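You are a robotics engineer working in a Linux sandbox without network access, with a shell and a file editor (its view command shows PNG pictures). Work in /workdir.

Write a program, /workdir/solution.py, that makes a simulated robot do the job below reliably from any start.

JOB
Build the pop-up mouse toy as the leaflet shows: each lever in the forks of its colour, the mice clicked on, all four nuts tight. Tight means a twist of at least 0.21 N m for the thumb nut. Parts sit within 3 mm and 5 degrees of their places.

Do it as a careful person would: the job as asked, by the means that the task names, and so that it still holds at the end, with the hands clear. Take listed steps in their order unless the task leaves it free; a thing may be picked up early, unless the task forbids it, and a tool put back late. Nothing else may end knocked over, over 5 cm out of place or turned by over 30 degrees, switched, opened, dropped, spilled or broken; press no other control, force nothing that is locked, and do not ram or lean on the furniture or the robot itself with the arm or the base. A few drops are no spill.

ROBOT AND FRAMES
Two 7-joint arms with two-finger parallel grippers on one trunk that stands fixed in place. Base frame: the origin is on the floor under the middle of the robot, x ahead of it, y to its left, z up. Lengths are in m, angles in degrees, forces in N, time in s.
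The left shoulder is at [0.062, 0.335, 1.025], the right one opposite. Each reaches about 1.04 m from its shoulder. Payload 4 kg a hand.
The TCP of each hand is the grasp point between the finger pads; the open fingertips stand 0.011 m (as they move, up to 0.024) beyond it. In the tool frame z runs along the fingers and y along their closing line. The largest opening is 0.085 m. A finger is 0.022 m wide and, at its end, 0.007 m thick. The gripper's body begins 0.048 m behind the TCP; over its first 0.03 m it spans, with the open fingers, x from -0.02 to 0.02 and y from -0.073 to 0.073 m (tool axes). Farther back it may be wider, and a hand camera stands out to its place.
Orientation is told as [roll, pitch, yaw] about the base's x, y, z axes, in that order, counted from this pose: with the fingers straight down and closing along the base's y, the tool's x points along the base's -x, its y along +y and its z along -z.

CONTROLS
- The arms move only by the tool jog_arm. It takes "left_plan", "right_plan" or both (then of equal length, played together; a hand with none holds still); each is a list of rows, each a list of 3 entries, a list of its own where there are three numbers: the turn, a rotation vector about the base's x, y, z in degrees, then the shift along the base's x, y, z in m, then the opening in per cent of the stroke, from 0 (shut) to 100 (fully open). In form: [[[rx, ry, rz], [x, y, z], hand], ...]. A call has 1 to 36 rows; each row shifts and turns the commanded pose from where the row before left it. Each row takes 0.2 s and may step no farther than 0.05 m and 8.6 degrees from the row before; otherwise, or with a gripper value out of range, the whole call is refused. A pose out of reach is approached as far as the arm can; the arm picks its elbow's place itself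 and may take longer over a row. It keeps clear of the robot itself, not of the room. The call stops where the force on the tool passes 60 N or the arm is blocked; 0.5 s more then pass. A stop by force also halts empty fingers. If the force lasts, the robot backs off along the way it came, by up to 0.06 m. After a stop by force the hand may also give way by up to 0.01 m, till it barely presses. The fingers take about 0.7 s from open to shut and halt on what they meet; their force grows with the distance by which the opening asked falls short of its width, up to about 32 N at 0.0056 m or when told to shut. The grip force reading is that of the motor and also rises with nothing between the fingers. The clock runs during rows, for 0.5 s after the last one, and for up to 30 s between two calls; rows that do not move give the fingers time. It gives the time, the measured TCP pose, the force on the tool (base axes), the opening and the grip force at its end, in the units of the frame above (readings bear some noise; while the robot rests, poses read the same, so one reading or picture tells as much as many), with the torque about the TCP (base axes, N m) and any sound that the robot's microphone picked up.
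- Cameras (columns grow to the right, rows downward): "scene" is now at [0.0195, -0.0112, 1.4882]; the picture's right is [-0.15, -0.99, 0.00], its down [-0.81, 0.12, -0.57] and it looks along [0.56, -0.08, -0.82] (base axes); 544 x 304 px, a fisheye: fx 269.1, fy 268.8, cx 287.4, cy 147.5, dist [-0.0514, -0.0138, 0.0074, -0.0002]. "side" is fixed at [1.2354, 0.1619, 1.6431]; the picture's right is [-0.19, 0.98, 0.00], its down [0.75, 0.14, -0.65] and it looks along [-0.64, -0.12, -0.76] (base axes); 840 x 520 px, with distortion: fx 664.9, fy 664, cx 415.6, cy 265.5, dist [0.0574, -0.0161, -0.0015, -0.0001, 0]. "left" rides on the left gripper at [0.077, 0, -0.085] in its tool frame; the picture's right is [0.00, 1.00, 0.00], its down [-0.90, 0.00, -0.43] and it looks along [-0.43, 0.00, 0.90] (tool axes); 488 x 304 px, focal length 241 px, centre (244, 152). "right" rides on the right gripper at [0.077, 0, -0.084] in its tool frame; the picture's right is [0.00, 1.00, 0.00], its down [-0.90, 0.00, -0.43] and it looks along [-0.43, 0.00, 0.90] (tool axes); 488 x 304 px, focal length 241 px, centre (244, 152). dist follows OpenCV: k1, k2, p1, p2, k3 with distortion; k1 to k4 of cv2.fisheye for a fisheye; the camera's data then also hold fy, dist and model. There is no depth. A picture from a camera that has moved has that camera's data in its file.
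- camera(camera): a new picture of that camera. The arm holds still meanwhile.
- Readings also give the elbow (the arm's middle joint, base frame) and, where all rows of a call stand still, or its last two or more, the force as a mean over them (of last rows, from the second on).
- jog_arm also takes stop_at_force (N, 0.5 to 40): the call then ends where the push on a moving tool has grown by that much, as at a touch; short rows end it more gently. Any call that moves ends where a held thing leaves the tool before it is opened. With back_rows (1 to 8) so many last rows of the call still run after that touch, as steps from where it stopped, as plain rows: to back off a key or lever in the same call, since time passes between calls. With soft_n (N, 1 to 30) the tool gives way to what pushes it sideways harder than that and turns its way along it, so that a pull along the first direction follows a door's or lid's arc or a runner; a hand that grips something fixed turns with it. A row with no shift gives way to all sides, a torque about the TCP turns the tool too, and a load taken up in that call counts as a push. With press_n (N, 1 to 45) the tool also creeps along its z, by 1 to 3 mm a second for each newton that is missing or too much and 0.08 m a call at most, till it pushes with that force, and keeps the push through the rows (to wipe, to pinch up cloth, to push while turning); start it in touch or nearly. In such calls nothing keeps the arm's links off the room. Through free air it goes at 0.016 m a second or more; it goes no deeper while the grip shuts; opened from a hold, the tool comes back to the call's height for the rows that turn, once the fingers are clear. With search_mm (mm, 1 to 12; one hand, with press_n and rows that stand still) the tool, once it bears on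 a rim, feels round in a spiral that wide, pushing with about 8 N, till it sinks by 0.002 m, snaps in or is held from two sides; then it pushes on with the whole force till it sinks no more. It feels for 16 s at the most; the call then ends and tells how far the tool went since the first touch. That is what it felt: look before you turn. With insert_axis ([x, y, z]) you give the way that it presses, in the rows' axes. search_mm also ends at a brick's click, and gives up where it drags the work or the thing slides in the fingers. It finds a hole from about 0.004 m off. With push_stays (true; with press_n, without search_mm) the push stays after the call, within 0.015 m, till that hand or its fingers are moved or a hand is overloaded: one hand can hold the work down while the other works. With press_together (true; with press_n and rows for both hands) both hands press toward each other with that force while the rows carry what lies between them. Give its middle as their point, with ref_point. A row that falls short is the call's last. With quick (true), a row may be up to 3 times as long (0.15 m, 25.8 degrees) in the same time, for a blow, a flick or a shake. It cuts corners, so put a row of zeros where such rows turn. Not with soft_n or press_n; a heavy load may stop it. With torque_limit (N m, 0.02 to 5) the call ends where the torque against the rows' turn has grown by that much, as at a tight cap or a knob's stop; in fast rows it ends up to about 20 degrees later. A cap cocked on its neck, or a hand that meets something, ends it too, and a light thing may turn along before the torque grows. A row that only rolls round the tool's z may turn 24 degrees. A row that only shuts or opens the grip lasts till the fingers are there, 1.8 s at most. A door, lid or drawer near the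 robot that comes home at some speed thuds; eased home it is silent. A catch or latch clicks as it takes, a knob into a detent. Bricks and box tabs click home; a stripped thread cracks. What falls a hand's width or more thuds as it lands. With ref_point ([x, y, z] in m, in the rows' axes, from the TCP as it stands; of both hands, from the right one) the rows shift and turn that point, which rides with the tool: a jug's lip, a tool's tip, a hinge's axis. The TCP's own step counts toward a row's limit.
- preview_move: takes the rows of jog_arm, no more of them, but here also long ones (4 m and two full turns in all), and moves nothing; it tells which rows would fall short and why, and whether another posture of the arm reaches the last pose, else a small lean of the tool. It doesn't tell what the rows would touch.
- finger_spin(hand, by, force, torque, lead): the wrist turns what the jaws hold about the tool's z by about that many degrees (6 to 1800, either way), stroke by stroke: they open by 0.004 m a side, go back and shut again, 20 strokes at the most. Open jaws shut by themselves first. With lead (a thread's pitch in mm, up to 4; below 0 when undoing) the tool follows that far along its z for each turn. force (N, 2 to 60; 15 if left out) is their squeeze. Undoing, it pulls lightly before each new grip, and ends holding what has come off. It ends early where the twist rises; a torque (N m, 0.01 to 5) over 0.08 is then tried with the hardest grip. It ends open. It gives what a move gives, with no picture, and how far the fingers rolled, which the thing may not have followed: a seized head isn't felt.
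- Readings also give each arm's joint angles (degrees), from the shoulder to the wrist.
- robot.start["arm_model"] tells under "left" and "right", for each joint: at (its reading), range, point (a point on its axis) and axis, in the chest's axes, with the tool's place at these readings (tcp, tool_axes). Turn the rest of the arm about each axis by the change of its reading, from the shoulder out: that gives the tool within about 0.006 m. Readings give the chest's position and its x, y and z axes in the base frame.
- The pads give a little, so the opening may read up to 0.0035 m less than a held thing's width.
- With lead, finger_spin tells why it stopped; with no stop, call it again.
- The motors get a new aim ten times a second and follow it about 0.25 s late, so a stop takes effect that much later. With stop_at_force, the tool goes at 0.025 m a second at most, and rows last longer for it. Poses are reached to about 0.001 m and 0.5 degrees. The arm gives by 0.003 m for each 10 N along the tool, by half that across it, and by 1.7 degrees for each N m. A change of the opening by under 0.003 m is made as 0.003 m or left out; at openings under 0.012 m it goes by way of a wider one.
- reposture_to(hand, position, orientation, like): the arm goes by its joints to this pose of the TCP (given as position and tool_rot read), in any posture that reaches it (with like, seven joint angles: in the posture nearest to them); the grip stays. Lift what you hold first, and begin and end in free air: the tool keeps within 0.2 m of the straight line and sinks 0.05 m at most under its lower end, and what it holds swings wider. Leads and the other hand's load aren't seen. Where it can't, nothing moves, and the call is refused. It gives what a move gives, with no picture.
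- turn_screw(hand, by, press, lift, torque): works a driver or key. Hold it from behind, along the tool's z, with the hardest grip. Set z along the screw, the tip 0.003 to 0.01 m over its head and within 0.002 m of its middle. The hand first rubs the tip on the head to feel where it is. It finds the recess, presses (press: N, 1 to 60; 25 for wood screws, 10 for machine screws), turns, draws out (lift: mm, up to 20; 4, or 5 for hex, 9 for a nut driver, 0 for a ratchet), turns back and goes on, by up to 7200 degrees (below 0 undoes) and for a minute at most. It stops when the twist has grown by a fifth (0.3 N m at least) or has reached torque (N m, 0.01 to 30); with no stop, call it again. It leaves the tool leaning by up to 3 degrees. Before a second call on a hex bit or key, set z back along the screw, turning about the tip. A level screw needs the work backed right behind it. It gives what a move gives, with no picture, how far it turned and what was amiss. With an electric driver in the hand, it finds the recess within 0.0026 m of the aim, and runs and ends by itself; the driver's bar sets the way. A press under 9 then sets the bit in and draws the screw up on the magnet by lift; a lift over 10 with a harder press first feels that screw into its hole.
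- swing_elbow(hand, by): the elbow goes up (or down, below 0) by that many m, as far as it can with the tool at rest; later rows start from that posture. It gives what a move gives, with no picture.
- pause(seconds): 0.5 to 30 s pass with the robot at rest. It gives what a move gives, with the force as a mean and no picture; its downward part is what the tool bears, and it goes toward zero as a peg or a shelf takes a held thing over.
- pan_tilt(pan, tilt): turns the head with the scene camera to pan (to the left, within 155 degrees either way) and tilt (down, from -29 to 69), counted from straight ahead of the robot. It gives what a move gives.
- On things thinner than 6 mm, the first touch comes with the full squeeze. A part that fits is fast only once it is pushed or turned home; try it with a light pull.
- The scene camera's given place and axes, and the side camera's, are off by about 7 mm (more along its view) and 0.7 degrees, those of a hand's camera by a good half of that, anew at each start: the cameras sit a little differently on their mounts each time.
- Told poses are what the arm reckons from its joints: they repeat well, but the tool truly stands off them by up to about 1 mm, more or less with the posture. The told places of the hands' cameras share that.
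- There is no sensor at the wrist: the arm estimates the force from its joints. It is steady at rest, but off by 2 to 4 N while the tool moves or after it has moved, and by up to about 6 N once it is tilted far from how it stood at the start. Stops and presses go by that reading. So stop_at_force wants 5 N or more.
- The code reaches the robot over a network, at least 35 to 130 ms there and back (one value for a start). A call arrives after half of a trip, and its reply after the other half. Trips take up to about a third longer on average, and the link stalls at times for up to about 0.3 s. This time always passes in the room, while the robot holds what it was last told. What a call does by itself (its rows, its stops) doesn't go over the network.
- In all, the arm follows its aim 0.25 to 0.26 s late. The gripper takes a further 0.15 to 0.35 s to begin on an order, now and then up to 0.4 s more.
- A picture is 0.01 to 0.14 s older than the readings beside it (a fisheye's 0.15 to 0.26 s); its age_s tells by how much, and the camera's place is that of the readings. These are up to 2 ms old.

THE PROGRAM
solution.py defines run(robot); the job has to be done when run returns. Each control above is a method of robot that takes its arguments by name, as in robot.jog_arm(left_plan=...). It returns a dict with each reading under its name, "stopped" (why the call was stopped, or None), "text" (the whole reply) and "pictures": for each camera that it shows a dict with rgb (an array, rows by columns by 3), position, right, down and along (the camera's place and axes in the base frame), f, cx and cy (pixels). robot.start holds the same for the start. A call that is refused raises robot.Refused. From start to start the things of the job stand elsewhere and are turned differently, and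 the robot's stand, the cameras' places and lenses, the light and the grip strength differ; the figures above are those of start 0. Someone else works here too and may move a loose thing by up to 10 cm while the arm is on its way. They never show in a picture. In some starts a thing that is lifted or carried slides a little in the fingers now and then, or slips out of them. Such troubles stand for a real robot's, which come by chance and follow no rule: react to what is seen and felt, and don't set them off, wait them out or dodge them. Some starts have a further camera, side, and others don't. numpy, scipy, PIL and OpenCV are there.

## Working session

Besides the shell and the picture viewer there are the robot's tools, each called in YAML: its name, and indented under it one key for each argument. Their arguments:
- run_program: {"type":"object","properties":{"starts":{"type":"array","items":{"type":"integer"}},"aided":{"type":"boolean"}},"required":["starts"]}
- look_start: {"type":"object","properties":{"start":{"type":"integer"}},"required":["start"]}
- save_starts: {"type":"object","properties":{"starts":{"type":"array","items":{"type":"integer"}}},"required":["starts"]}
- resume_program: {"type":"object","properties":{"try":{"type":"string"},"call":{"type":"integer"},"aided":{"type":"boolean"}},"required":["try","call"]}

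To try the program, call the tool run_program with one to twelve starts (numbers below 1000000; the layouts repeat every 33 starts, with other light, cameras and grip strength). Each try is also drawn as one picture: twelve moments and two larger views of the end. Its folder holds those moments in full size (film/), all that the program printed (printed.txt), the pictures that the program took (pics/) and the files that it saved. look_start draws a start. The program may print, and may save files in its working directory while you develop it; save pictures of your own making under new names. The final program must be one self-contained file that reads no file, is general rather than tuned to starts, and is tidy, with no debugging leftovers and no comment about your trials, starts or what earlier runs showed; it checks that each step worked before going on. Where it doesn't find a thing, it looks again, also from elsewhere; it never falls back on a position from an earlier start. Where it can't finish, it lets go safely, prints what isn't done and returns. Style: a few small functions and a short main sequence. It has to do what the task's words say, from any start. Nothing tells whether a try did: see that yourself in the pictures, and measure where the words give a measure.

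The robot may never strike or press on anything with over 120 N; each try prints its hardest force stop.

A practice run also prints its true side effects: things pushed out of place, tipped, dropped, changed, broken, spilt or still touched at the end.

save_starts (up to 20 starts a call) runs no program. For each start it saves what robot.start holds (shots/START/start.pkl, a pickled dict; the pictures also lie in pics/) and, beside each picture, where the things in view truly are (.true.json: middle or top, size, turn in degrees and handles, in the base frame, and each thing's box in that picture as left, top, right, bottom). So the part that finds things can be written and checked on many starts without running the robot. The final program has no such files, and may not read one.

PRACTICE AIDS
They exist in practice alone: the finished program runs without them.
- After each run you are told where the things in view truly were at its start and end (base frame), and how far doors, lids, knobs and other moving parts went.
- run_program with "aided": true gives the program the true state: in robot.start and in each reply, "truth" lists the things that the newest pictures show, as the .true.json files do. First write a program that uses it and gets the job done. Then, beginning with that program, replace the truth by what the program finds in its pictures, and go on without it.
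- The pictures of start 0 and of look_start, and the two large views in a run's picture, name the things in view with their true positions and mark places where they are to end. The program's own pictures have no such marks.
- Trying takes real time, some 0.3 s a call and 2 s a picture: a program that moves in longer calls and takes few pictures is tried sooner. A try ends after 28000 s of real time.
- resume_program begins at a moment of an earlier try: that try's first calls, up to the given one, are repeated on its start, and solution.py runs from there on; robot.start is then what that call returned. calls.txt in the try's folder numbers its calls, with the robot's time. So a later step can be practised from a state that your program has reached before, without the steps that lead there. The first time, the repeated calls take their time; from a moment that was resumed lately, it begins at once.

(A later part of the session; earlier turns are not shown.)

```bash
cd /workdir; cat src/a_geom.py src/b_parts.py src/c_vision.py
```

```text
from collections import Counter, namedtuple
from contextlib import suppress
from functools import lru_cache
from itertools import cycle, product

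import cv2
import numpy as np
from scipy.spatial import ConvexHull, cKDTree
from scipy.spatial.transform import Rotation

# ---------------------------------------------------------------- geometry
MM = 0.001
UP = np.array([0.0, 0.0, 1.0])
norm = np.linalg.norm


def pose(at=(0, 0, 0), **turns):
    """A 4x4 pose; the turns x=, y=, z= (degrees) follow each other about its own axes."""
    T = np.eye(4)
    T[:3, 3] = at
    if turns:
        T[:3, :3] = Rotation.from_euler("".join(turns).upper(), [list(turns.values())], degrees=True).as_matrix()[0]
    return T


def mm(*values):
    return np.array(values, float) * MM


def inv(T):
    return np.linalg.inv(T)


def moved(T, points):
    return np.asarray(points) @ T[:3, :3].T + T[:3, 3]


def shifted(T, by):
    return pose(by) @ T


def turned(T, rotation_vector, about):
    D = pose(about)
    D[:3, :3] = Rotation.from_rotvec(rotation_vector, degrees=True).as_matrix()
    return D @ shifted(T, -np.asarray(about))


def turn_between(A, B):
    return Rotation.from_matrix(B[:3, :3] @ A[:3, :3].T).as_rotvec(degrees=True)


def unit(v):
    return v / (norm(v, axis=-1, keepdims=True) + 1e-12)


def dot(a, b):
    return (a * b).sum(-1)


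def heading(v):
    return np.degrees(np.arctan2(v[..., 1], v[..., 0]))


def wrap(degrees):
    return (degrees + 180) % 360 - 180


def angle(a, b):
    return np.degrees(np.arccos(np.clip(dot(unit(a), unit(b)), -1, 1)))


def box(xs, ys, zs):
    return np.array(list(product(xs, ys, zs)), float) * MM


def lathe(profile, at=(0, 0, 0), sides=24, **turns):
    """The points of a turned solid; the profile holds (radius, height) in mm."""
    a = np.arange(sides) * 2 * np.pi / sides
    rings = [np.c_[r * np.cos(a), r * np.sin(a), np.full(sides, z)] for r, z in profile]
    return moved(pose(mm(*at), **turns), np.vstack(rings) * MM)


def spot(radius, at, proud=0.06, **turns):
    """A painted disc or the mouth of a hole, lying in a face."""
    return lathe([(radius, -0.3), (radius, proud)], at, 16, **turns)


def ball(radius, at):
    return lathe([(radius * np.cos(a), radius * np.sin(a)) for a in (-1.2, -0.6, 0, 0.6, 1.2)], at, 10)


class Solid:
    """A union of convex hulls."""

    def __init__(self, *pieces):
        self.hulls = [ConvexHull(points) for points in pieces]
        planes = [np.unique(h.equations.round(7), axis=0) for h in self.hulls]
        self.planes = np.vstack(planes)
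        self.first = np.cumsum([0] + [len(p) for p in planes[:-1]])
        self.corners = np.vstack(pieces)
        self.middle = (self.corners.min(0) + self.corners.max(0)) / 2
        self.radius = norm(self.corners - self.middle, axis=1).max()

    def distance(self, points):
        """Roughly how far the points lie outside."""
        d = points @ self.planes[:, :3].T + self.planes[:, 3]
        return np.maximum.reduceat(d, self.first, axis=1).min(1)

    def hides(self, eye, points, margin=0.3 * MM):
        """Whether the solid lies between the eye and each point."""
        length = norm(points - eye, axis=1, keepdims=True)
        rays = (points - eye) / length
        hidden = norm(np.cross(rays, self.middle - eye), axis=1) < self.radius
        rate = (rays[hidden] @ self.planes[:, :3].T + 1e-9).astype(np.float32)
        t = -(self.planes[:, :3] @ eye + self.planes[:, 3]).astype(np.float32) / rate
        enter = np.maximum.reduceat(np.where(rate < 0, t, 0), self.first, axis=1)
        leave = np.minimum.reduceat(np.where(rate > 0, t, 9), self.first, axis=1)
        hidden[hidden] = (np.minimum(leave, length[hidden] - margin) - enter > 0.1 * MM).any(1)
        return hidden


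class Shape(Solid):
    """Coloured convex pieces, with points along their edges and on their faces."""

    def __init__(self, *pieces, pitch=1.5 * MM):
        super().__init__(*(points for _, points in pieces))
        rows = [row for hull in self.hulls for row in self.edge_points(hull, pitch)]
        point, along, n1, n2 = map(np.array, zip(*rows))
        bend = (n1 * n2).sum(1, keepdims=True)
        bare = np.ones(len(point), bool)
        for a, b in ((n1, n2), (n2, n1)):
            bare &= self.distance(point + 3e-5 * (a - unit(b - bend * a))) > 0
        self.point, self.along, self.n1, self.n2 = (a[bare] for a in (point, along, n1, n2))
        self.sharp = bend[bare, 0] < 0.75
        rows = [(c, *row) for (c, _), hull in zip(pieces, self.hulls) for row in self.face_points(hull, 2 * pitch)]
        colour, skin, normal = map(np.array, zip(*rows))
        bare = self.distance(skin + 3e-5 * normal) > 0
        self.colour, self.skin, self.normal = colour[bare], skin[bare], normal[bare]
        self.cloud = np.vstack([self.skin, self.point[self.sharp]])
        self.painted = [points for colour, points in pieces if colour not in ("wood", "teal", "yellow")]

    @staticmethod
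    def edge_points(hull, pitch):
        for i, k in product(range(len(hull.simplices)), range(3)):
            j = hull.neighbors[i, k]
            n1, n2 = hull.equations[i, :3], hull.equations[j, :3]
            if j > i and n1 @ n2 < 0.9999:
                a, b = hull.points[np.delete(hull.simplices[i], k)]
                count = int(np.ceil(norm(b - a) / pitch - 0.3))
                for t in (np.arange(count) + 0.5) / max(count, 1):
                    yield a + t * (b - a), unit(b - a), n1, n2

    @staticmethod
    def face_points(hull, pitch):
        a, b, c = hull.points[hull.simplices].transpose(1, 0, 2)
        area = np.cumsum(norm(np.cross(b - a, c - a), axis=1))
        count = max(int(hull.area / pitch ** 2), 24)
        k = np.searchsorted(area, (np.arange(count) + 0.5) / count * area[-1])
        weights = np.random.default_rng(0).dirichlet((1, 1, 1), count)
        return zip(np.einsum("nk,nkd->nd", weights, hull.points[hull.simplices[k]]), hull.equations[k, :3])

    def edges(self, eye):
        """The indices of the edge points seen from the eye."""
        sight = unit(eye - self.point)
        f1, f2 = (sight * self.n1).sum(1), (sight * self.n2).sum(1)
        seen = np.flatnonzero(((f1 > 0) != (f2 > 0)) | (self.sharp & (f1 > 0)))
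        return seen[~self.hides(eye, self.point[seen])]

    def faces(self, eye):
        """The indices of the face points seen from the eye."""
        seen = np.flatnonzero((unit(eye - self.skin) * self.normal).sum(1) > 0.3)
        return seen[~self.hides(eye, self.skin[seen])]


# ---------------------------------------------------------------- the things, in mm
TABLE = 0.750
ROWS = {"red": 69, "green": 23, "blue": -23, "white": -69}
STUDS = list(product((50, -18), (104, -104)))


def base_pieces():
    pieces = [("wood", box((-68.7, 68.7), (-119.7, 119.7), (0, 14))), ("wood", box((16, 28), (-84, 84), (14, 29))),
              ("wood", box((-68, -62), (-84, 84), (14, 22.5)))]
    pieces += [("", lathe([(4, 14), (4, 89), (3, 90)], (u, v, 0), 16)) for u, v in STUDS]
    horn = [(11, 31), (11, 43.2), (6.9, 43.2), (3.4, 38), (3.4, 31)]
    for (colour, row), side in product(ROWS.items(), (-1, 1)):
        faces = (row + 7.2 * side, row + 14 * side)
        pieces.append((colour, box((-54, -32), faces, (14, 31))))
        pieces += [(colour, np.array([mm(-43 + end * u, v, z) for v in faces for u, z in horn])) for end in (-1, 1)]
    return pieces


BAR = ("wood", box((-62, 80), (-6, 6), (-5, 5)))


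def lever_shape(colour):
    paw = "dark" if colour == "white" else "white"
    toes = [(paw, spot(2.75, (u, side * v, 9))) for side in (-1, 1) for u, v in ((-46.1, 9.15), (-40.5, 3.45))]
    return Shape(BAR, (colour, box((-62, -32), (-17, 17), (5, 9))),
                 ("wood", lathe([(3, -13), (3, 13)], sides=12, x=90)), ("wood", lathe([(6, 5), (6, 17)], (65, 0, 0))),
                 ("wood", lathe([(3.5, 17), (3.5, 25), (2.3, 27)], (65, 0, 0), 16)),
                 (paw, spot(5.8, (-51.7, 0, 9))), *toes, pitch=2 * MM)


MOUSE_BODY = ("grey", lathe([(11, 0), (11, 10), (10.4, 14), (8.5, 18), (5.6, 22), (2.3, 25)]))


def mouse_shape():
    pieces = [MOUSE_BODY, ("pink", ball(2.1, (0, 0, 25.4))), ("", spot(5.3, (0, 0, 0), x=180))]
    for side in (-1, 1):
        pieces += [("pink", lathe([(4.4, -0.85), (4.4, 0.85)], (3.7, side * 7.1, 18.2), 12, z=-14 * side, y=90)),
                   ("", ball(1.3, (-6.6, side * 3.6, 18.5)))]
    return Shape(*pieces, pitch=1.2 * MM)


def spacer_shape():
    return Shape(("wood", lathe([(10, -28), (10, 28)])), ("dark", spot(5, (0, 0, 28))),
                 ("dark", spot(5, (0, 0, -28), x=180)))


def board_pieces(*at):
    pieces = [("yellow", box((-48, 48), (-120, 120), (0, 8)))] + [("", spot(4.65, (u - 16, v, 8))) for u, v in STUDS]
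    pieces += [("", lathe([(17.85, 7.7), (17.85, 8.06)], (0, v, 0), 40)) for v in ROWS.values()]
    return [(colour, points + mm(*at)) for colour, points in pieces]


def nut_shape():
    lobes = [("dark", lathe([(3.5, -7.5), (3.5, 7.5)], moved(pose(z=a), [11, 0, 0]), 12)) for a in range(0, 360, 45)]
    ends = [piece for z, x in ((7.5, 0), (-7.5, 180)) for piece in
            (("brass", spot(6.2, (0, 0, z), x=x)), ("dark", spot(4, (0, 0, z), 0.12, x=x)))]
    return Shape(("dark", lathe([(12.5, -7.5), (12.5, 7.5)], sides=16)), *lobes, *ends, pitch=1.2 * MM)


def tray_shape(*fittings):
    rims = [box((s * 141, s * 145), (-135, 135), (0, 13)) for s in (-1, 1)]
    rims += [box((-145, 145), (s * 131, s * 135), (0, 13)) for s in (-1, 1)]
    return Shape(("teal", box((-142, 142), (-132, 132), (0, 5))), *[("wood", p) for p in (*rims, *fittings)], pitch=4 * MM)


def fingertip(gap):
    """How far the fingertips stand beyond the TCP at this opening (mm)."""
    return np.interp(gap, (0, 25, 40, 60, 85), (24, 24, 22.5, 19, 11))


@lru_cache(None)
def finger_solid(gap):
    g, tip = gap / 2, fingertip(gap)
    pad = np.vstack([box((-7.5, 7.5), (g, g + 7), [tip]), box((-11, 11), (g, g + 7.5), (tip - 38, tip - 4))])
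    back = np.vstack([box((-8, 8), (g + 1, g + 13), (tip - 38, tip - 16)), box((-8, 8), [g + 7.5], [tip - 9])])
    links = np.vstack([box((-20, 20), (g - 4, g + 20), [tip - 39]), box((-20, 20), (min(g, 20), max(g + 32, 62)), (tip - 52, -75))])
    return Solid(*[piece * [1, side, 1] for piece in (pad, back, links) for side in (-1, 1)])


@lru_cache(None)
def hand_solid(gap):
    return Solid(*[hull.points for hull in finger_solid(gap).hulls], box((-31, 31), (-43, 43), (-100, -48)),
                 lathe([(40, -100), (48, -330)], sides=12), box((30, 99), (-15, 15), (-117, -78)),
                 box((-58, -30), (-18, 18), (-126, -79)), box((20, 75), (-48, 48), (-200, -140)))


@lru_cache(None)
def hand_points(gap):
    solid = hand_solid(gap)
    return np.vstack([solid.corners, [point for hull in solid.hulls for point, _ in Shape.face_points(hull, 10 * MM)]])


def hand(at, yaw, lean=0):
    """The tool pointing down; at yaw 180 its camera is on the far side, and a lean lifts the camera."""
    return pose(at, z=yaw, y=180 + lean)


Hold = namedtuple("Hold", "pose width rough")


def grips(width, places, yaws, leans=(0,), depth=4, rise=0.1, rough=0, **side):
    """Holds whose fingertips go so deep past a place in the part (mm). A rough one serves only to move the part on the table."""
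    return [Hold(pose(mm(*place), **side) @ hand(mm(0, 0, rise * abs(lean)), yaw, lean) @ pose(mm(0, 0, depth - fingertip(width))), width, rough)
            for place, yaw, lean in product(places, yaws, leans)]


def crosswise(width, places):
    """Holds from above on a round part that lies on its side."""
    return [hold for roll in range(-21, 22, 7)
            for hold in grips(width, places, (0, 180), LEANS, 7 - abs(roll) / 5, rise=0.07, rough=1 + abs(roll) / 5, z=roll, y=-90)]


def endwise(width, place, yaws=(90, 270), pitch=90):
    """Holds from above that only take a lying part out of a narrow place."""
    return grips(width, [place], yaws, range(-48, 49, 16), depth=5, rough=4, y=-pitch)


def circle(step, end=360, start=0, **turns):
    return [pose(z=a, **turns) for a in np.arange(start, end, step)]


class Kind:
    """A sort of thing: its look and the room it takes, how it rests as a rule and after a fall, look-alike poses, and its holds."""

    def __init__(self, name, shape, rests, tumbles=(), twins=(), lift=0.0, tilt=0.2, sketch=None, body=None, room=None, holds=()):
        self.name, self.shape, self.tilt = name, shape, tilt
        self.sketch, self.body, self.room = sketch or shape, body or shape, room or shape  # to search by, to rest on, to keep off
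        self.twins, self.holds, self.tools = twins, holds, np.array([hold.pose for hold in holds])
        self.rests = [self.resting(T, (0, 0, TABLE + lift * MM)) for T in rests]
        spills = (self.resting(T, (0, 0, TABLE + z * MM)) for T in (*rests, *tumbles) for z in (3, 14, 30, 50, 78) if lift)
        self.spills = [T for T in spills if moved(T, shape.corners)[:, 2].max() < TABLE + 0.14]

    def resting(self, T, place):
        """The pose with the attitude of T in which the thing rests on this place."""
        return shifted(T, place - np.r_[moved(T, self.shape.middle)[:2], moved(T, self.body.corners)[:, 2].min()])


LEANS, STEEP, AROUND = range(-40, 41, 10), range(-50, 51, 10), range(0, 360, 15)
BASE = Kind("base", Shape(*base_pieces(), pitch=2.5 * MM), circle(4),
            holds=grips(28, [(-43, 23, 35), (-43, -23, 35)], (0, 180), range(-20, 21, 10), rise=0))
TOY = Kind("base with the board", Shape(*base_pieces(), *board_pieces(16, 0, 70), pitch=2.5 * MM), circle(4))
LEVER_HOLDS = (grips(12, [(u, 0, 1) for u in (30, 40, 50, 58, 65)], (0, 180), LEANS, rise=0.11)
               + grips(12, [(65, 0, 11)], AROUND, LEANS, rough=1)
               + [hold for width, roll in ((10, 90), (12, 180), (10, -90))
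                  for hold in grips(width, [(u, 0, 0) for u in (-18, 17, 27, 37, 46)], (0, 180), range(-30, 31, 15), rough=1, x=roll)])
LEVERS = [Kind(f"{colour} lever", lever_shape(colour), circle(6), circle(6, y=12) + circle(6, y=-12),
               twins=[pose(x=a) for a in range(0, 360, 20)], lift=10, tilt=6, holds=LEVER_HOLDS,
               sketch=Shape(BAR, (colour, box((-62, -32), (-15, 15), (5, 6))))) for colour in ROWS]
STANDING, ON_FLANK, ON_NOSE = [pose()], circle(20, y=97), circle(20, y=127)
MOUSE = Kind("mouse", mouse_shape(), STANDING + ON_FLANK, ON_NOSE, circle(24), lift=2.5, tilt=5,
             sketch=Shape(MOUSE_BODY), body=Shape(MOUSE_BODY),
             holds=grips(22, [(0, 0, 6.5)], np.arange(0, 360, 22.5), STEEP, rise=0.09) + crosswise(22, [(0, 0, 10)])
             + [hold for pitch in (78, 102) for hold in endwise(25, (3, 0, 17), range(15, 360, 30), pitch)])
SPACER = Kind("spacer", spacer_shape(), [pose()] + circle(10, 180, y=90), lift=2.5, tilt=1,
              holds=grips(20, [(0, 0, 10)], range(0, 360, 30), STEEP, rise=0)
              + crosswise(20, [(0, 0, z) for z in (-15, 0, 15)]) + endwise(56, (0, 0, 0), pitch=85))
ASLANT = [T for x, y in product(range(-30, 31, 10), range(-72, 73, 18)) if abs(x) < 15 or abs(y) < 20 for T in circle(9, 180, x=x, y=y)]
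WEBS = [(u, v, 5) for v in (-23, 23, -69, 69) for u in (-31.5, 31.5)]  # between a big hole and a long edge
BOARD_HOLDS = (grips(33, WEBS[:4], (90, 270), depth=7, rough=-2.5) + grips(33, WEBS[:4], (90, 270))
               + [hold for roll in (-12, 0, 12) for hold in grips(33, WEBS, (90, 270), depth=4 + abs(roll) / 3, rough=1 + abs(roll) / 8, y=roll)]
               + [hold for side, v in product((-1, 1), (-69, -46, 0, 46, 69))
                  for hold in grips(8, [(48 * side, v, 4)], (90, 270), (-30, 0, 30), depth=14, rise=0, rough=2, y=96 * side)])
BOARD = Kind("board", Shape(*board_pieces(0, 0, 0), pitch=2.5 * MM), circle(4, 180), ASLANT, [pose(y=a) for a in range(-18, 19, 6)],
             lift=21, tilt=0.5, holds=BOARD_HOLDS)
NUT = Kind("nut", nut_shape(), [pose()], circle(20, 180, y=90) + circle(45, y=40), twins=circle(11.25, 45), lift=2.5, tilt=6,
           holds=grips(29, [(0, 0, 0)], AROUND, LEANS, rise=0.05) + grips(29, [(0, 0, 0)], AROUND, STEEP, rough=1)
           + grips(29, [(0, 0, 0)], AROUND, LEANS, depth=1, rough=2.5) + grips(29, [(0, 0, 0)], AROUND, depth=-2.8, rough=4)
           + endwise(15, (0, 0, 0), pitch=85) + endwise(29, (0, 0, 0), (0, 180)))
RACK = Kind("lever tray", tray_shape(*[box((u - 4, u + 4), (-120, 120), (5, 14)) for u in (10, 100)]), circle(3, 31, -30))
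PEGS = [lathe([(3, 5), (3, 21)], (-20, v, 0), 8) for v in (-96, -32, 32, 96)]
TRAY = Kind("spacer tray", tray_shape(*PEGS), circle(3, 31, -30),
            room=tray_shape(*PEGS, *[box((35, 115), (v - 4, v + 4), (5, 21)) for v in (-45, 45)]))
LEAFLET = Kind("leaflet", Shape(("white", moved(pose(y=30), box((0, 1), (-214, 214), (1, 9)))), pitch=6 * MM), circle(2, 31, -30),
               room=Shape(("", np.vstack([box((0, 320), (-226, 226), [0]), box([160], (-226, 226), [277])])), pitch=6 * MM))
PARTS = (BOARD, *LEVERS, NUT, SPACER, MOUSE)
STUD_TIP = Shape(("", lathe([(4, 78), (4, 89), (3, 90)])), pitch=0.6 * MM)


class Thing:
    def __init__(self, kind, T, score=0.0):
        self.kind, self.shape, self.pose, self.score = kind, kind.room, T, score
        self.fast = False  # clicked on or screwed tight

    @property
    def middle(self):
        return moved(self.pose, self.shape.middle)

    @property
    def tilt(self):
        return angle(self.pose[:3, 2], UP)

    @property
    def cloud(self):
        return moved(self.pose, self.shape.cloud)

    def distance(self, points):
        return self.shape.distance(moved(inv(self.pose), np.atleast_2d(points)))


class FingerOutline:
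    """Edges of the open fingers that the hand's own camera sees, in the tool frame."""
    LINES = [[9.91, -49.02, 7.09, 9.96, -43.93, 6.92], [7.36, -42.54, 10.19, -5.19, -42.54, 10.22],
             [-11.36, -42.55, 6.45, -11.46, -42.54, -25.34], [11.06, -43.16, 4.17, 11.19, -43.06, -25.89],
             [11.06, -48.11, 5.33, 11.06, -48.35, -24.02], [10.97, -48.32, -27.69, 10.86, -44.66, -27.51],
             [11.61, -49.8, 0.05, 11.86, -55.3, -4.99], [7.56, -54.24, -12.83, 7.03, -54.72, -24.96],
             [25.71, -34.86, -33.13, 25.13, -34.06, -29.96], [13.15, -43.37, -30.69, 13.13, -43.45, -34.27],
             [19.74, -38.04, -30.86, 18.11, -41.43, -31.22], [11.52, -68.22, -34.57, 10.48, -70.75, -33.17]]

    def __init__(self):
        ends = np.reshape(self.LINES, (-1, 2, 3)) * MM
        a, b = np.vstack([ends, ends * [1, -1, 1]]).transpose(1, 0, 2)
        self.point = np.linspace(a, b, 7).reshape(-1, 3)
        self.along = np.tile(unit(b - a), (7, 1))

    def edges(self, eye):
        return np.arange(len(self.point))


class Seat:
    """Where a part belongs on the base. It meets the seat at the height entry and is in below bite (mm); lean limits the hand."""

    def __init__(self, name, kind, place, entry, bite, lean, turns=360, on=None):
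        self.name, self.kind, self.pose, self.entry, self.bite = name, kind, pose(mm(*place)), entry * MM, bite * MM
        self.lean, self.turns, self.on = lean, circle(turns), on
        self.hover = self.entry + (0.026 if kind is NUT else 0.012)  # from where the camera sees part and seat at once


CORNERS = dict(zip(("rear left", "rear right", "front left", "front right"), STUDS))
FORKS = [Seat(kind.name, kind, (-43, v, 34), 14, 8, 31) for kind, v in zip(LEVERS, ROWS.values())]
STEPS = [FORKS,
         [Seat(f"mouse on the {fork.name}", MOUSE, (22, v, 51), 10, 9, 21, on=fork) for fork, v in zip(FORKS, ROWS.values())],
         [Seat(f"{corner} spacer", SPACER, (u, v, 42), 76, 68, 21, 15) for corner, (u, v) in CORNERS.items()],
         [Seat("cheese board", BOARD, (16, 0, 70), 20, 14, 3, 180)],
         [Seat(f"{corner} nut", NUT, (u, v, 85.5), 12, 7.9, 3, 15) for corner, (u, v) in CORNERS.items()]]
LID = STEPS[3][0]
SEATS = [seat for step in STEPS for seat in step]


# ---------------------------------------------------------------- seeing
# Hue (degrees), saturation and brightness of each colour.
COLOURS = {"red": ((-15, 17), (0.4, 2), (0.25, 2)), "green": ((84, 140), (0.25, 2), (0.2, 2)),
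           "blue": ((198, 240), (0.28, 2), (0.25, 2)), "white": (None, (-1, 0.17), (0.66, 2)),
           "grey": (None, (-1, 0.2), (0.3, 0.93)), "dark": (None, (-1, 2), (-1, 0.45)),
           "pink": ((-45, 16), (0.12, 0.5), (0.4, 2)), "wood": ((22, 62), (0.2, 0.66), (0.4, 2)),
           "yellow": ((43, 70), (0.2, 2), (0.5, 2)), "teal": ((150, 195), (0.13, 0.55), (0.2, 2)),
           "brass": ((20, 65), (0.15, 2), (0.35, 2))}


def ramp(value, limits, width):
    return np.clip(np.minimum(value - limits[0], limits[1] - value) / width + 0.5, 0, 1)


def sample(image, pixels):
    if not pixels.size:
        return np.zeros(pixels.shape[:-1] + image.shape[2:])
    flat = pixels.reshape(-1, pixels.shape[-2], 2).astype(np.float32)
    return cv2.remap(image, flat, None, cv2.INTER_LINEAR).reshape(pixels.shape[:-1] + image.shape[2:])


def camera_frame(picture):
    T = pose(picture["position"])
    T[:3, :3] = Rotation.from_matrix(np.array([picture[k] for k in ("right", "down", "along")]).T).as_matrix()
    return T


class View:
    """A picture of a hand's camera: its colours, its edges, and the pixels that the hand leaves free."""

    def __init__(self, picture, frame, gains=(1, 1, 1), tool=None, gap=None):
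        self.rgb = picture["rgb"].astype(np.float32)
        self.shade = 0.5 if frame[2, 3] < TABLE + 0.3 else 1  # a hand close by takes light away
        self.frame, self.eye = frame, frame[:3, 3]
        self.f, self.centre = picture["f"], np.array([picture["cx"], picture["cy"]]) - 0.5
        fine = cv2.GaussianBlur(cv2.resize(self.rgb, None, fx=2, fy=2, interpolation=cv2.INTER_CUBIC), (0, 0), 1)
        gx, gy = cv2.Sobel(fine, -1, 1, 0) / 4, cv2.Sobel(fine, -1, 0, 1) / 4
        self.tensor = np.dstack([(gx * gx).mean(2), (gx * gy).mean(2), (gy * gy).mean(2)])
        balanced = np.minimum(cv2.GaussianBlur(self.rgb, (0, 0), 0.6) * gains / 255, min(gains))
        self.hsv = cv2.cvtColor(balanced.astype(np.float32), cv2.COLOR_RGB2HSV)
        self.maps = {}
        self.inside = np.pad(np.ones(np.subtract(self.rgb.shape[:2], 4), np.float32), 2)
        self.free, self.tool, self.fingers = self.inside.copy(), tool, tool is not None and finger_solid(gap)
        for hull in self.fingers.hulls if self.fingers else ():
            self.blank(self.free, moved(tool, hull.points))
        self.free = cv2.erode(self.free, np.ones((3, 3)))

    def project(self, points):
        local = (points - self.eye) @ self.frame[:3, :3]
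        return local[..., :2] / np.maximum(local[..., 2:], 0.01) * self.f + self.centre

    def sees(self, points):
        return sample(self.free, self.project(np.atleast_2d(points))) > 0.5

    def blank(self, mask, corners):
        cv2.fillConvexPoly(mask, cv2.convexHull(self.project(corners).round().astype(np.int32)), 0)

    def unexplained(self, things):
        """The free pixels, less those that show an edge or a paint of these things."""
        mask = np.ones_like(self.free)
        for thing in things:
            x, y = self.project(moved(thing.pose, thing.shape.point)).round().astype(int).clip(0, np.subtract(mask.shape[::-1], 1)).T
            mask[y, x] = 0
            for points in thing.shape.painted:
                self.blank(mask, moved(thing.pose, points))
        return self.free * cv2.erode(mask, np.ones((5, 5)))

    def colour(self, name):
        if name not in self.maps:
            hue, saturation, (dim, bright) = COLOURS[name]
            h, s, v = cv2.split(self.hsv)
            self.maps[name] = ramp(s, saturation, 0.08) * ramp(v, (dim * self.shade, bright), 0.15)
            if hue:
                self.maps[name] *= ramp(wrap(h - np.mean(hue)) + np.mean(hue), hue, 6).astype(np.float32)
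        return self.maps[name]

    def lines(self):
        """The directions of the edges, in the table's axes, as three pictures."""
        if "lines" not in self.maps:
            xx, xy, yy = cv2.split(cv2.resize(self.tensor, None, fx=0.5, fy=0.5, interpolation=cv2.INTER_AREA))
            (a, b), (c, d) = unit(self.frame[:2, :2]).tolist()
            parts = (a * a * xx + 2 * a * b * xy + b * b * yy, a * c * xx + (a * d + b * c) * xy + b * d * yy,
                     c * c * xx + 2 * c * d * xy + d * d * yy)
            self.maps["lines"] = [cv2.GaussianBlur(part / (xx + yy + 40), (0, 0), 0.6) for part in parts]
        return self.maps["lines"]

    def strength(self, pixels, normals):
        """How strong an edge lies across each normal."""
        xx, xy, yy = np.moveaxis(sample(self.tensor, pixels * 2 + 0.5), -1, 0)
        nx, ny = normals[..., 0], normals[..., 1]
        across = xx * nx * nx + 2 * xy * nx * ny + yy * ny * ny
        return np.sqrt(np.maximum(across - 1.5 * (xx + yy - across), 0))

    def nearest_edges(self, pixels, normals, reach):
        """The way along each normal to the likeliest edge, and the trust in it."""
        steps = np.arange(-reach - 1, reach + 1.01, 0.25)
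        g = self.strength(pixels[:, None] + steps[:, None] * normals[:, None], normals[:, None])
        mid = g[:, 1:-1]
        merit = (mid > g[:, :-2]) * (mid >= g[:, 2:]) * mid / (mid + 10) * np.exp(-0.85 * (steps[1:-1] / reach) ** 2)
        k = merit.argmax(1)
        a, b, c = (g[np.arange(len(g)), k + i] for i in range(3))
        way = steps[k + 1] + 0.25 * np.clip(0.5 * (a - c) / (a - 2 * b + c - 1e-6), -1, 1)
        return way, (merit.max(1) > 0) * b ** 2 / (b ** 2 + 36)

    def bare(self, points, others):
        """Which points neither the fingers nor other things hide."""
        def hidden(solid, T, among):
            return solid.hides(moved(inv(T), self.eye), moved(inv(T), points[among]))

        bare = (sample(self.inside, self.project(points)) > 0.5) & (points[:, 2] > TABLE + 0.5 * MM)
        doubt = bare & ~self.sees(points)
        if self.fingers and doubt.any():
            bare[doubt] = ~hidden(self.fingers, self.tool, doubt)
        for thing in others:
            bare[bare] = ~hidden(thing.shape, thing.pose, bare)
        return bare

    def outline(self, shape, T, others=()):
        """The edge points of a shape that show in this view, with their normals in the picture."""
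        k = shape.edges(moved(inv(T), self.eye))
        k = k[self.bare(moved(T, shape.point[k]), others)]
        points = moved(T, shape.point[k])
        tangent = unit(self.project(points + 1e-4 * shape.along[k] @ T[:3, :3].T) - self.project(points))
        return points, tangent[:, ::-1] * [1, -1]


def fit(shape, T, views, spread, others=(), reaches=(4, 2.5, 1.5, 1.2), about=None, axes=np.eye(3)):
    """Slides a shape onto the edges in the views; spread is the trust in T (mm and degrees, by axis)."""
    about = moved(T, shape.middle) if about is None else about
    scale = np.kron(np.diag([MM, np.pi / 180]), axes) * np.array(spread, float)
    start, x = T, np.zeros(6)
    for reach in reaches:
        rows, ways, trusts = [], [], []
        for view in views:
            points, normals = view.outline(shape, T, others)
            pixels = view.project(points)
            way, trust = view.nearest_edges(pixels, normals, reach)
            depth = (points - view.eye) @ view.frame[:3, 2]
            pull = np.c_[normals * view.f, -((pixels - view.centre) * normals).sum(1)] @ view.frame[:3, :3].T / depth[:, None]
            rows.append(np.c_[pull, np.cross(points - about - scale[:3] @ x, pull)] @ scale)
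            ways.append(way)
            trusts.append(trust)
        J, way, trust = map(np.concatenate, (rows, ways, trusts))
        step = np.zeros(6)
        for _ in range(4):
            w = trust / (1 + ((way - J @ step) / (0.35 * reach)) ** 2)
            step = np.linalg.solve((J.T * w) @ J + np.eye(6), (J.T * w) @ way - x)
        x += step
        T = shifted(turned(start, np.degrees(scale[3:] @ x), about), scale[:3] @ x)
    return T


def calibrate(pictures, tools):
    """How the camera truly sits against its told place, and its white balance, both from the open fingers."""
    mounts = [inv(tool) @ camera_frame(p) for p, tool in zip(pictures, tools)]
    mount = pose(np.mean(mounts, 0)[:3, 3])
    mount[:3, :3] = Rotation.from_matrix(np.mean(mounts, 0)[:3, :3]).as_matrix()
    dim = np.median([np.sqrt(np.minimum(p["rgb"].max(2), 130) / 130) * 255 for p in pictures], 0)
    view = View(dict(pictures[0], rgb=np.dstack([dim] * 3)), tools[0] @ mount)
    fingers = FingerOutline()
    points, normals = view.outline(fingers, tools[0])

    def clearness(points):
        g = view.strength(view.project(points), normals)
        return (g / (g + 15)).mean(-1)

    shifts = box(*[np.arange(-reach, reach, 0.8) for reach in (11, 11, 19)]) @ view.frame[:3, :3].T
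    likeliest = shifts[np.argsort(-np.concatenate([clearness(points + part[:, None]) for part in np.array_split(shifts, 8)]))[:30]]
    fits = [fit(fingers, shifted(tools[0], shift), [view], (9, 9, 9, 0.8, 0.8, 0.8), reaches=(3, 2, 1.5, 1.5), about=view.eye) for shift in likeliest]
    T = max(fits, key=lambda T: clearness(moved(T @ inv(tools[0]), points)))
    flanks = view.project(moved(T, box([11], (-45.5, 45.5), range(-22, 0, 2))))
    grey = np.median([sample(p["rgb"].astype(np.float32), flanks) for p in pictures], (0, 1))
    return inv(mount) @ inv(T) @ view.frame @ BIAS, np.array([1.04, 1.01, 0.95]) * grey.mean() / grey


BIAS = pose(mm(0, -1.3, -0.5))
```

```bash
cd /workdir; cat src/d_find.py
```

```text
# ---------------------------------------------------------------- finding
def screens(things, shape, T, views):
    """The things that may hide a part of this shape in the views."""
    sights = np.vstack([np.linspace(moved(T, shape.middle), view.eye, 20) for view in views])
    return [t for t in things if t.kind not in (RACK, TRAY, LEAFLET) and t.distance(sights).min() < shape.radius + 0.01]


def facing(views, point, count=4):
    """The nearest views that show a point."""
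    return sorted((v for v in views if v.sees(point)[0]), key=lambda v: norm(v.eye - point))[:count]


def likeness(shape, T, views, others=(), nudges=np.eye(4)[None]):
    """How well edges and colours bear out a shape at T, for each small nudge of it (0 to 1)."""
    def pixels(points):
        return view.project(np.einsum("nij,pj->npi", nudges[:, :3, :3], points, optimize=True) + nudges[:, None, :3, 3])

    edges, colours = [], {}
    for view in views:
        points, normals = view.outline(shape, T, others)
        every = len(points) // 400 + 1
        g = view.strength(pixels(points[::every]), normals[::every])
        edges.append(g / (g + 7))
        k = shape.faces(moved(inv(T), view.eye))
        k = k[view.bare(moved(T, shape.skin[k]), others)]
        for name in set(shape.colour[k]) - {""}:
            points = moved(T, shape.skin[k][shape.colour[k] == name])
            colours.setdefault(name, []).append(sample(view.colour(name), pixels(points[::len(points) // 100 + 1])))
    if not colours:
        return np.zeros(len(nudges))
    colours = [np.hstack(c) for c in colours.values()]
    weights = [c.shape[1] ** 0.5 for c in colours]
    edges = np.hstack(edges)
    sunk = TABLE - 4 * MM - ((nudges @ T)[:, 2, :3] @ shape.corners.T).min(1) - (nudges @ T)[:, 2, 3]
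    return 0.6 * edges.sum(1) / (edges.shape[1] + 5) + 0.4 * np.average([c.mean(1) for c in colours], 0, weights) - 10 * sunk.clip(0)


def shake(shape, T, views, spread, others=(), scales=(1, 0.6, 0.3), count=150):
    """The best of many poses around T, and its likeness."""
    dice = np.random.default_rng(0)
    for scale in scales:
        x = dice.normal(size=(count, 6)) * spread * scale
        x[0] = 0
        about = moved(T, shape.middle)
        nudges = np.tile(np.eye(4), (count, 1, 1))
        nudges[:, :3, :3] = Rotation.from_rotvec(x[:, 3:], degrees=True).as_matrix()
        nudges[:, :3, 3] = about + x[:, :3] * MM - nudges[:, :3, :3] @ about
        scores = likeness(shape, T, views, others, nudges)
        T = nudges[scores.argmax()] @ T
    return scores.max(), T


def best(scored, count):
    return [T for _, T in sorted(scored, key=lambda pair: -pair[0])[:count]]


def settle(kind, guesses, views, others=(), play=3.0, lift=None, tilt=None):
    """The thing that the views show near one of the guessed poses; play, lift (mm) and tilt say how far off it may be."""
    shape, tilt = kind.shape, tilt or kind.tilt
    spread = np.array([play, play, lift or min(tilt + 0.7, 3), tilt, tilt, min(np.degrees(3 * MM / shape.radius), 8)])
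    guesses = best([shake(kind.sketch if kind in LEVERS else shape, T, views, spread, others) for T in guesses], 3)
    for count in (3, 1) if kind.twins else ():
        twins = best([shake(shape, T @ twin, views, spread, others, (0.3,), 40) for T in guesses[:count] for twin in kind.twins], count + 1)
        guesses = best([shake(shape, T, views, spread, others, (0.6, 0.3)) for T in twins + guesses[count:]], 4)
    fits = [fit(shape, T, views, 2 * spread, others, (*wide, 2.5, 1.5, 1.5, 1.2)) for T in guesses for wide in ((), (6, 4))]
    return max((Thing(kind, T, likeness(shape, T, views, others)[0]) for T in fits), key=lambda thing: thing.score)


def taken(kind, T, things):
    """Whether one of the things, and more of it than a stud, is in the place of the core of this one."""
    core = moved(T, kind.shape.hulls[0].points.mean(0)) + np.vstack([np.zeros(3), box((-5.3, 5.3), (-5.3, 5.3), [0])])
    return any((thing.distance(core) < 1.5 * MM).sum() > 1 + (kind is BOARD) for thing in things)


def distinct(found, known):
    things = []
    for thing in sorted(found, key=lambda thing: -thing.score):
        if likely(thing) and not taken(thing.kind, thing.pose, known + things):
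            things.append(thing)
    return things


def likely(thing):
    return thing.score > (0.58 if thing.kind is BOARD else 0.48)


def clear(thing):
    return thing.score > (0.52 if thing.kind is MOUSE else 0.62)


class Map:
    """The views laid over each other on level planes. With the known things blanked out, it serves to find what has fallen."""
    LEVEL, LOW, HIGH = 6 * MM, np.array([0.34, -0.7]), np.array([1.02, 0.7])

    def __init__(self, views, suspicion, known=()):
        self.views, self.suspicion, self.fallen, self.layers = views, suspicion, bool(known), {}
        self.free = [view.unexplained(known) for view in views]

    def layer(self, name, level, cell):
        """A colour's share in each cell, or with name 0 to 2 a part of the tensor of the edges."""
        if (name, level, cell) not in self.layers:
            if cell > 2:
                fine = self.layer(name, level, 2)
                layer = cv2.resize(fine, None, fx=2 / cell, fy=2 / cell, interpolation=cv2.INTER_AREA)
            else:
                total, count = np.zeros((2, *((self.HIGH - self.LOW) / (2 * MM)).astype(int)), np.float32)
                for view, mask in zip(self.views, self.free):
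                    to_table = np.array([[0, 2 * MM, self.LOW[0] + MM], [2 * MM, 0, self.LOW[1] + MM], [0, 0, TABLE + level * self.LEVEL]])
                    lens = np.array([[view.f, 0, view.centre[0]], [0, view.f, view.centre[1]], [0, 0, 1]])
                    H = lens @ view.frame[:3, :3].T @ (to_table - np.outer(view.eye, [0, 0, 1]))
                    free, image = (cv2.warpPerspective(a, H, total.shape[::-1], flags=cv2.INTER_LINEAR | cv2.WARP_INVERSE_MAP)
                                   for a in (mask, view.colour(name) if name in COLOURS else view.lines()[name]))
                    total += free * image
                    count += free
                layer = total / (count + 0.3)
            self.layers[name, level, cell] = layer
        return self.layers[name, level, cell]

    @staticmethod
    def marks(shape, T):
        """The traits by which a resting shape shows from above, each a list of (layer, place, weight)."""
        eye = moved(inv(T), UP * 99)
        k = shape.faces(eye)
        skin, names = moved(T, shape.skin[k]), shape.colour[k]
        traits = {}
        for name in set(names) - {""}:
            points = skin[names == name][::(names == name).sum() // 25 + 1]
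            traits[name] = [(name, p, 1 / len(points)) for p in points]
        k = shape.edges(eye)
        points, along = moved(T, shape.point[k]), unit(shape.along[k] @ T[:3, :3].T)
        flank = (np.abs(along @ T[:3, 1]) < 0.7) * np.sign(shape.point[k, 1] + 1e-9)
        for side in set(flank):
            chosen = np.flatnonzero(flank == side)[::(flank == side).sum() // 18 + 1]
            traits[side] = [(i, p, w / len(chosen)) for p, (x, y, _) in zip(points[chosen], along[chosen])
                           for i, w in enumerate((y * y - 0.3, -2 * x * y, x * x - 0.3))]
        halo = (points + np.multiply.outer((-7 * MM, 7 * MM), np.cross(along, UP))).reshape(-1, 3)
        gap, nearest = cKDTree(skin[:, :2]).query(halo[:, :2])
        for name in set(names) & {"dark", "grey", "yellow", *ROWS}:
            out = halo[(gap > 5 * MM) & (names[nearest] == name)]
            out = out[::len(out) // 16 + 1]
            traits[name] += [(name, p, -0.8 / len(out)) for p in out]
        return list(traits.values())

    def response(self, trait, cell):
        total = np.zeros_like(self.layer(0, 1, cell))
        for name, p, weight in trait:
            layer = self.layer(name, round((p[2] - TABLE) / self.LEVEL), cell)
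            i, j = np.round(p[:2] / (cell * MM)).astype(int)
            rows, columns = (slice(max(-d, 0), max(n - max(d, 0), 0)) for d, n in zip((i, j), total.shape))
            total[rows, columns] += np.float32(weight) * layer[rows.start + i:rows.stop + i, columns.start + j:columns.stop + j]
        return np.log(np.maximum(total, 0) + 0.04)

    def doubt(self, thing, known, slack):
        """What speaks against a find: its place, or that it hangs in mid-air by more than the slack."""
        afloat = self.fallen and thing.cloud[:, 2].min() > TABLE + slack and all(t.distance(thing.cloud[::4]).min() > slack for t in known)
        return self.suspicion(thing) + 0.02 * self.fallen + 0.12 * afloat

    def hints(self, kind, known):
        """Sets of free poses at which a thing of this kind may be, each with its merit."""
        rests = kind.spills if self.fallen else kind.rests
        cell = 2 if kind.shape.radius < 0.05 else 4 if len(rests) < 1000 else 8
        scores = np.array([np.mean([self.response(t, cell) for t in self.marks(kind.sketch, T)], 0).astype(np.float16) for T in rests])
        top = np.exp(scores.max(0).astype(np.float32))
        for _ in range(40):
            i, j = np.unravel_index(top.argmax(), top.shape)
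            at = np.r_[self.LOW + (np.array([i, j]) + 0.5) * cell * MM, 0]
            poses = [shifted(rests[k], at) for k in np.argsort(-scores[:, i, j])[:19 if kind in (MOUSE, BOARD) else 8 if self.fallen else 3]]
            if not all(taken(kind, T, known) for T in poses[:1 + 2 * self.fallen]):
                yield top[i, j] * (1 - 3 * min(self.doubt(Thing(kind, T), known, 0.015) for T in poses[:3])), poses
            cv2.circle(top, (int(j), int(i)), int(18 / cell), 0, -1)

    def examine(self, kind, guesses, known):
        """The thing near the guesses; a lever scores nothing if one of another colour fits better."""
        views = facing(self.views, moved(guesses[0], kind.shape.middle))
        if not views:
            return Thing(kind, guesses[0])
        play = dict(lift=5, tilt=6) if self.fallen else {}
        thing = settle(kind, guesses, views, screens(known, kind.shape, guesses[0], views), **play)
        thing.score -= self.doubt(thing, known, 6 * MM)
        if kind in LEVERS and kind is not max(LEVERS, key=lambda other: likeness(other.shape, thing.pose, views)[0]):
            thing.score = 0
        return thing

    def find(self, kind, count, known, found):
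        """Up to count things of a kind that are not among the known ones; some may have been found already."""
        sure = list(filter(clear, distinct(found, known)))
        if len(sure) < count:
            hints = best(self.hints(kind, known + sure), count - len(sure) + (6 if self.fallen else 3 if count > 1 else 1))
            found = found + [self.examine(kind, guesses, known) for guesses in hints]
        return distinct(found, known)[:count]

    def clutter(self, known):
        """Points over whatever else lies on the table."""
        other = 1 - np.maximum(self.layer("wood", 2, 4), self.layer("teal", 2, 4)) > 0.75
        cells = np.argwhere(cv2.morphologyEx(other.astype(np.uint8), cv2.MORPH_OPEN, np.ones((12, 12))))
        points = np.c_[self.LOW + (cells + 0.5) * 4 * MM, np.full(len(cells), TABLE + 0.03)]
        return points[cKDTree(np.vstack([t.cloud[:, :2] for t in known])).query(points[:, :2])[0] > 0.012]
```

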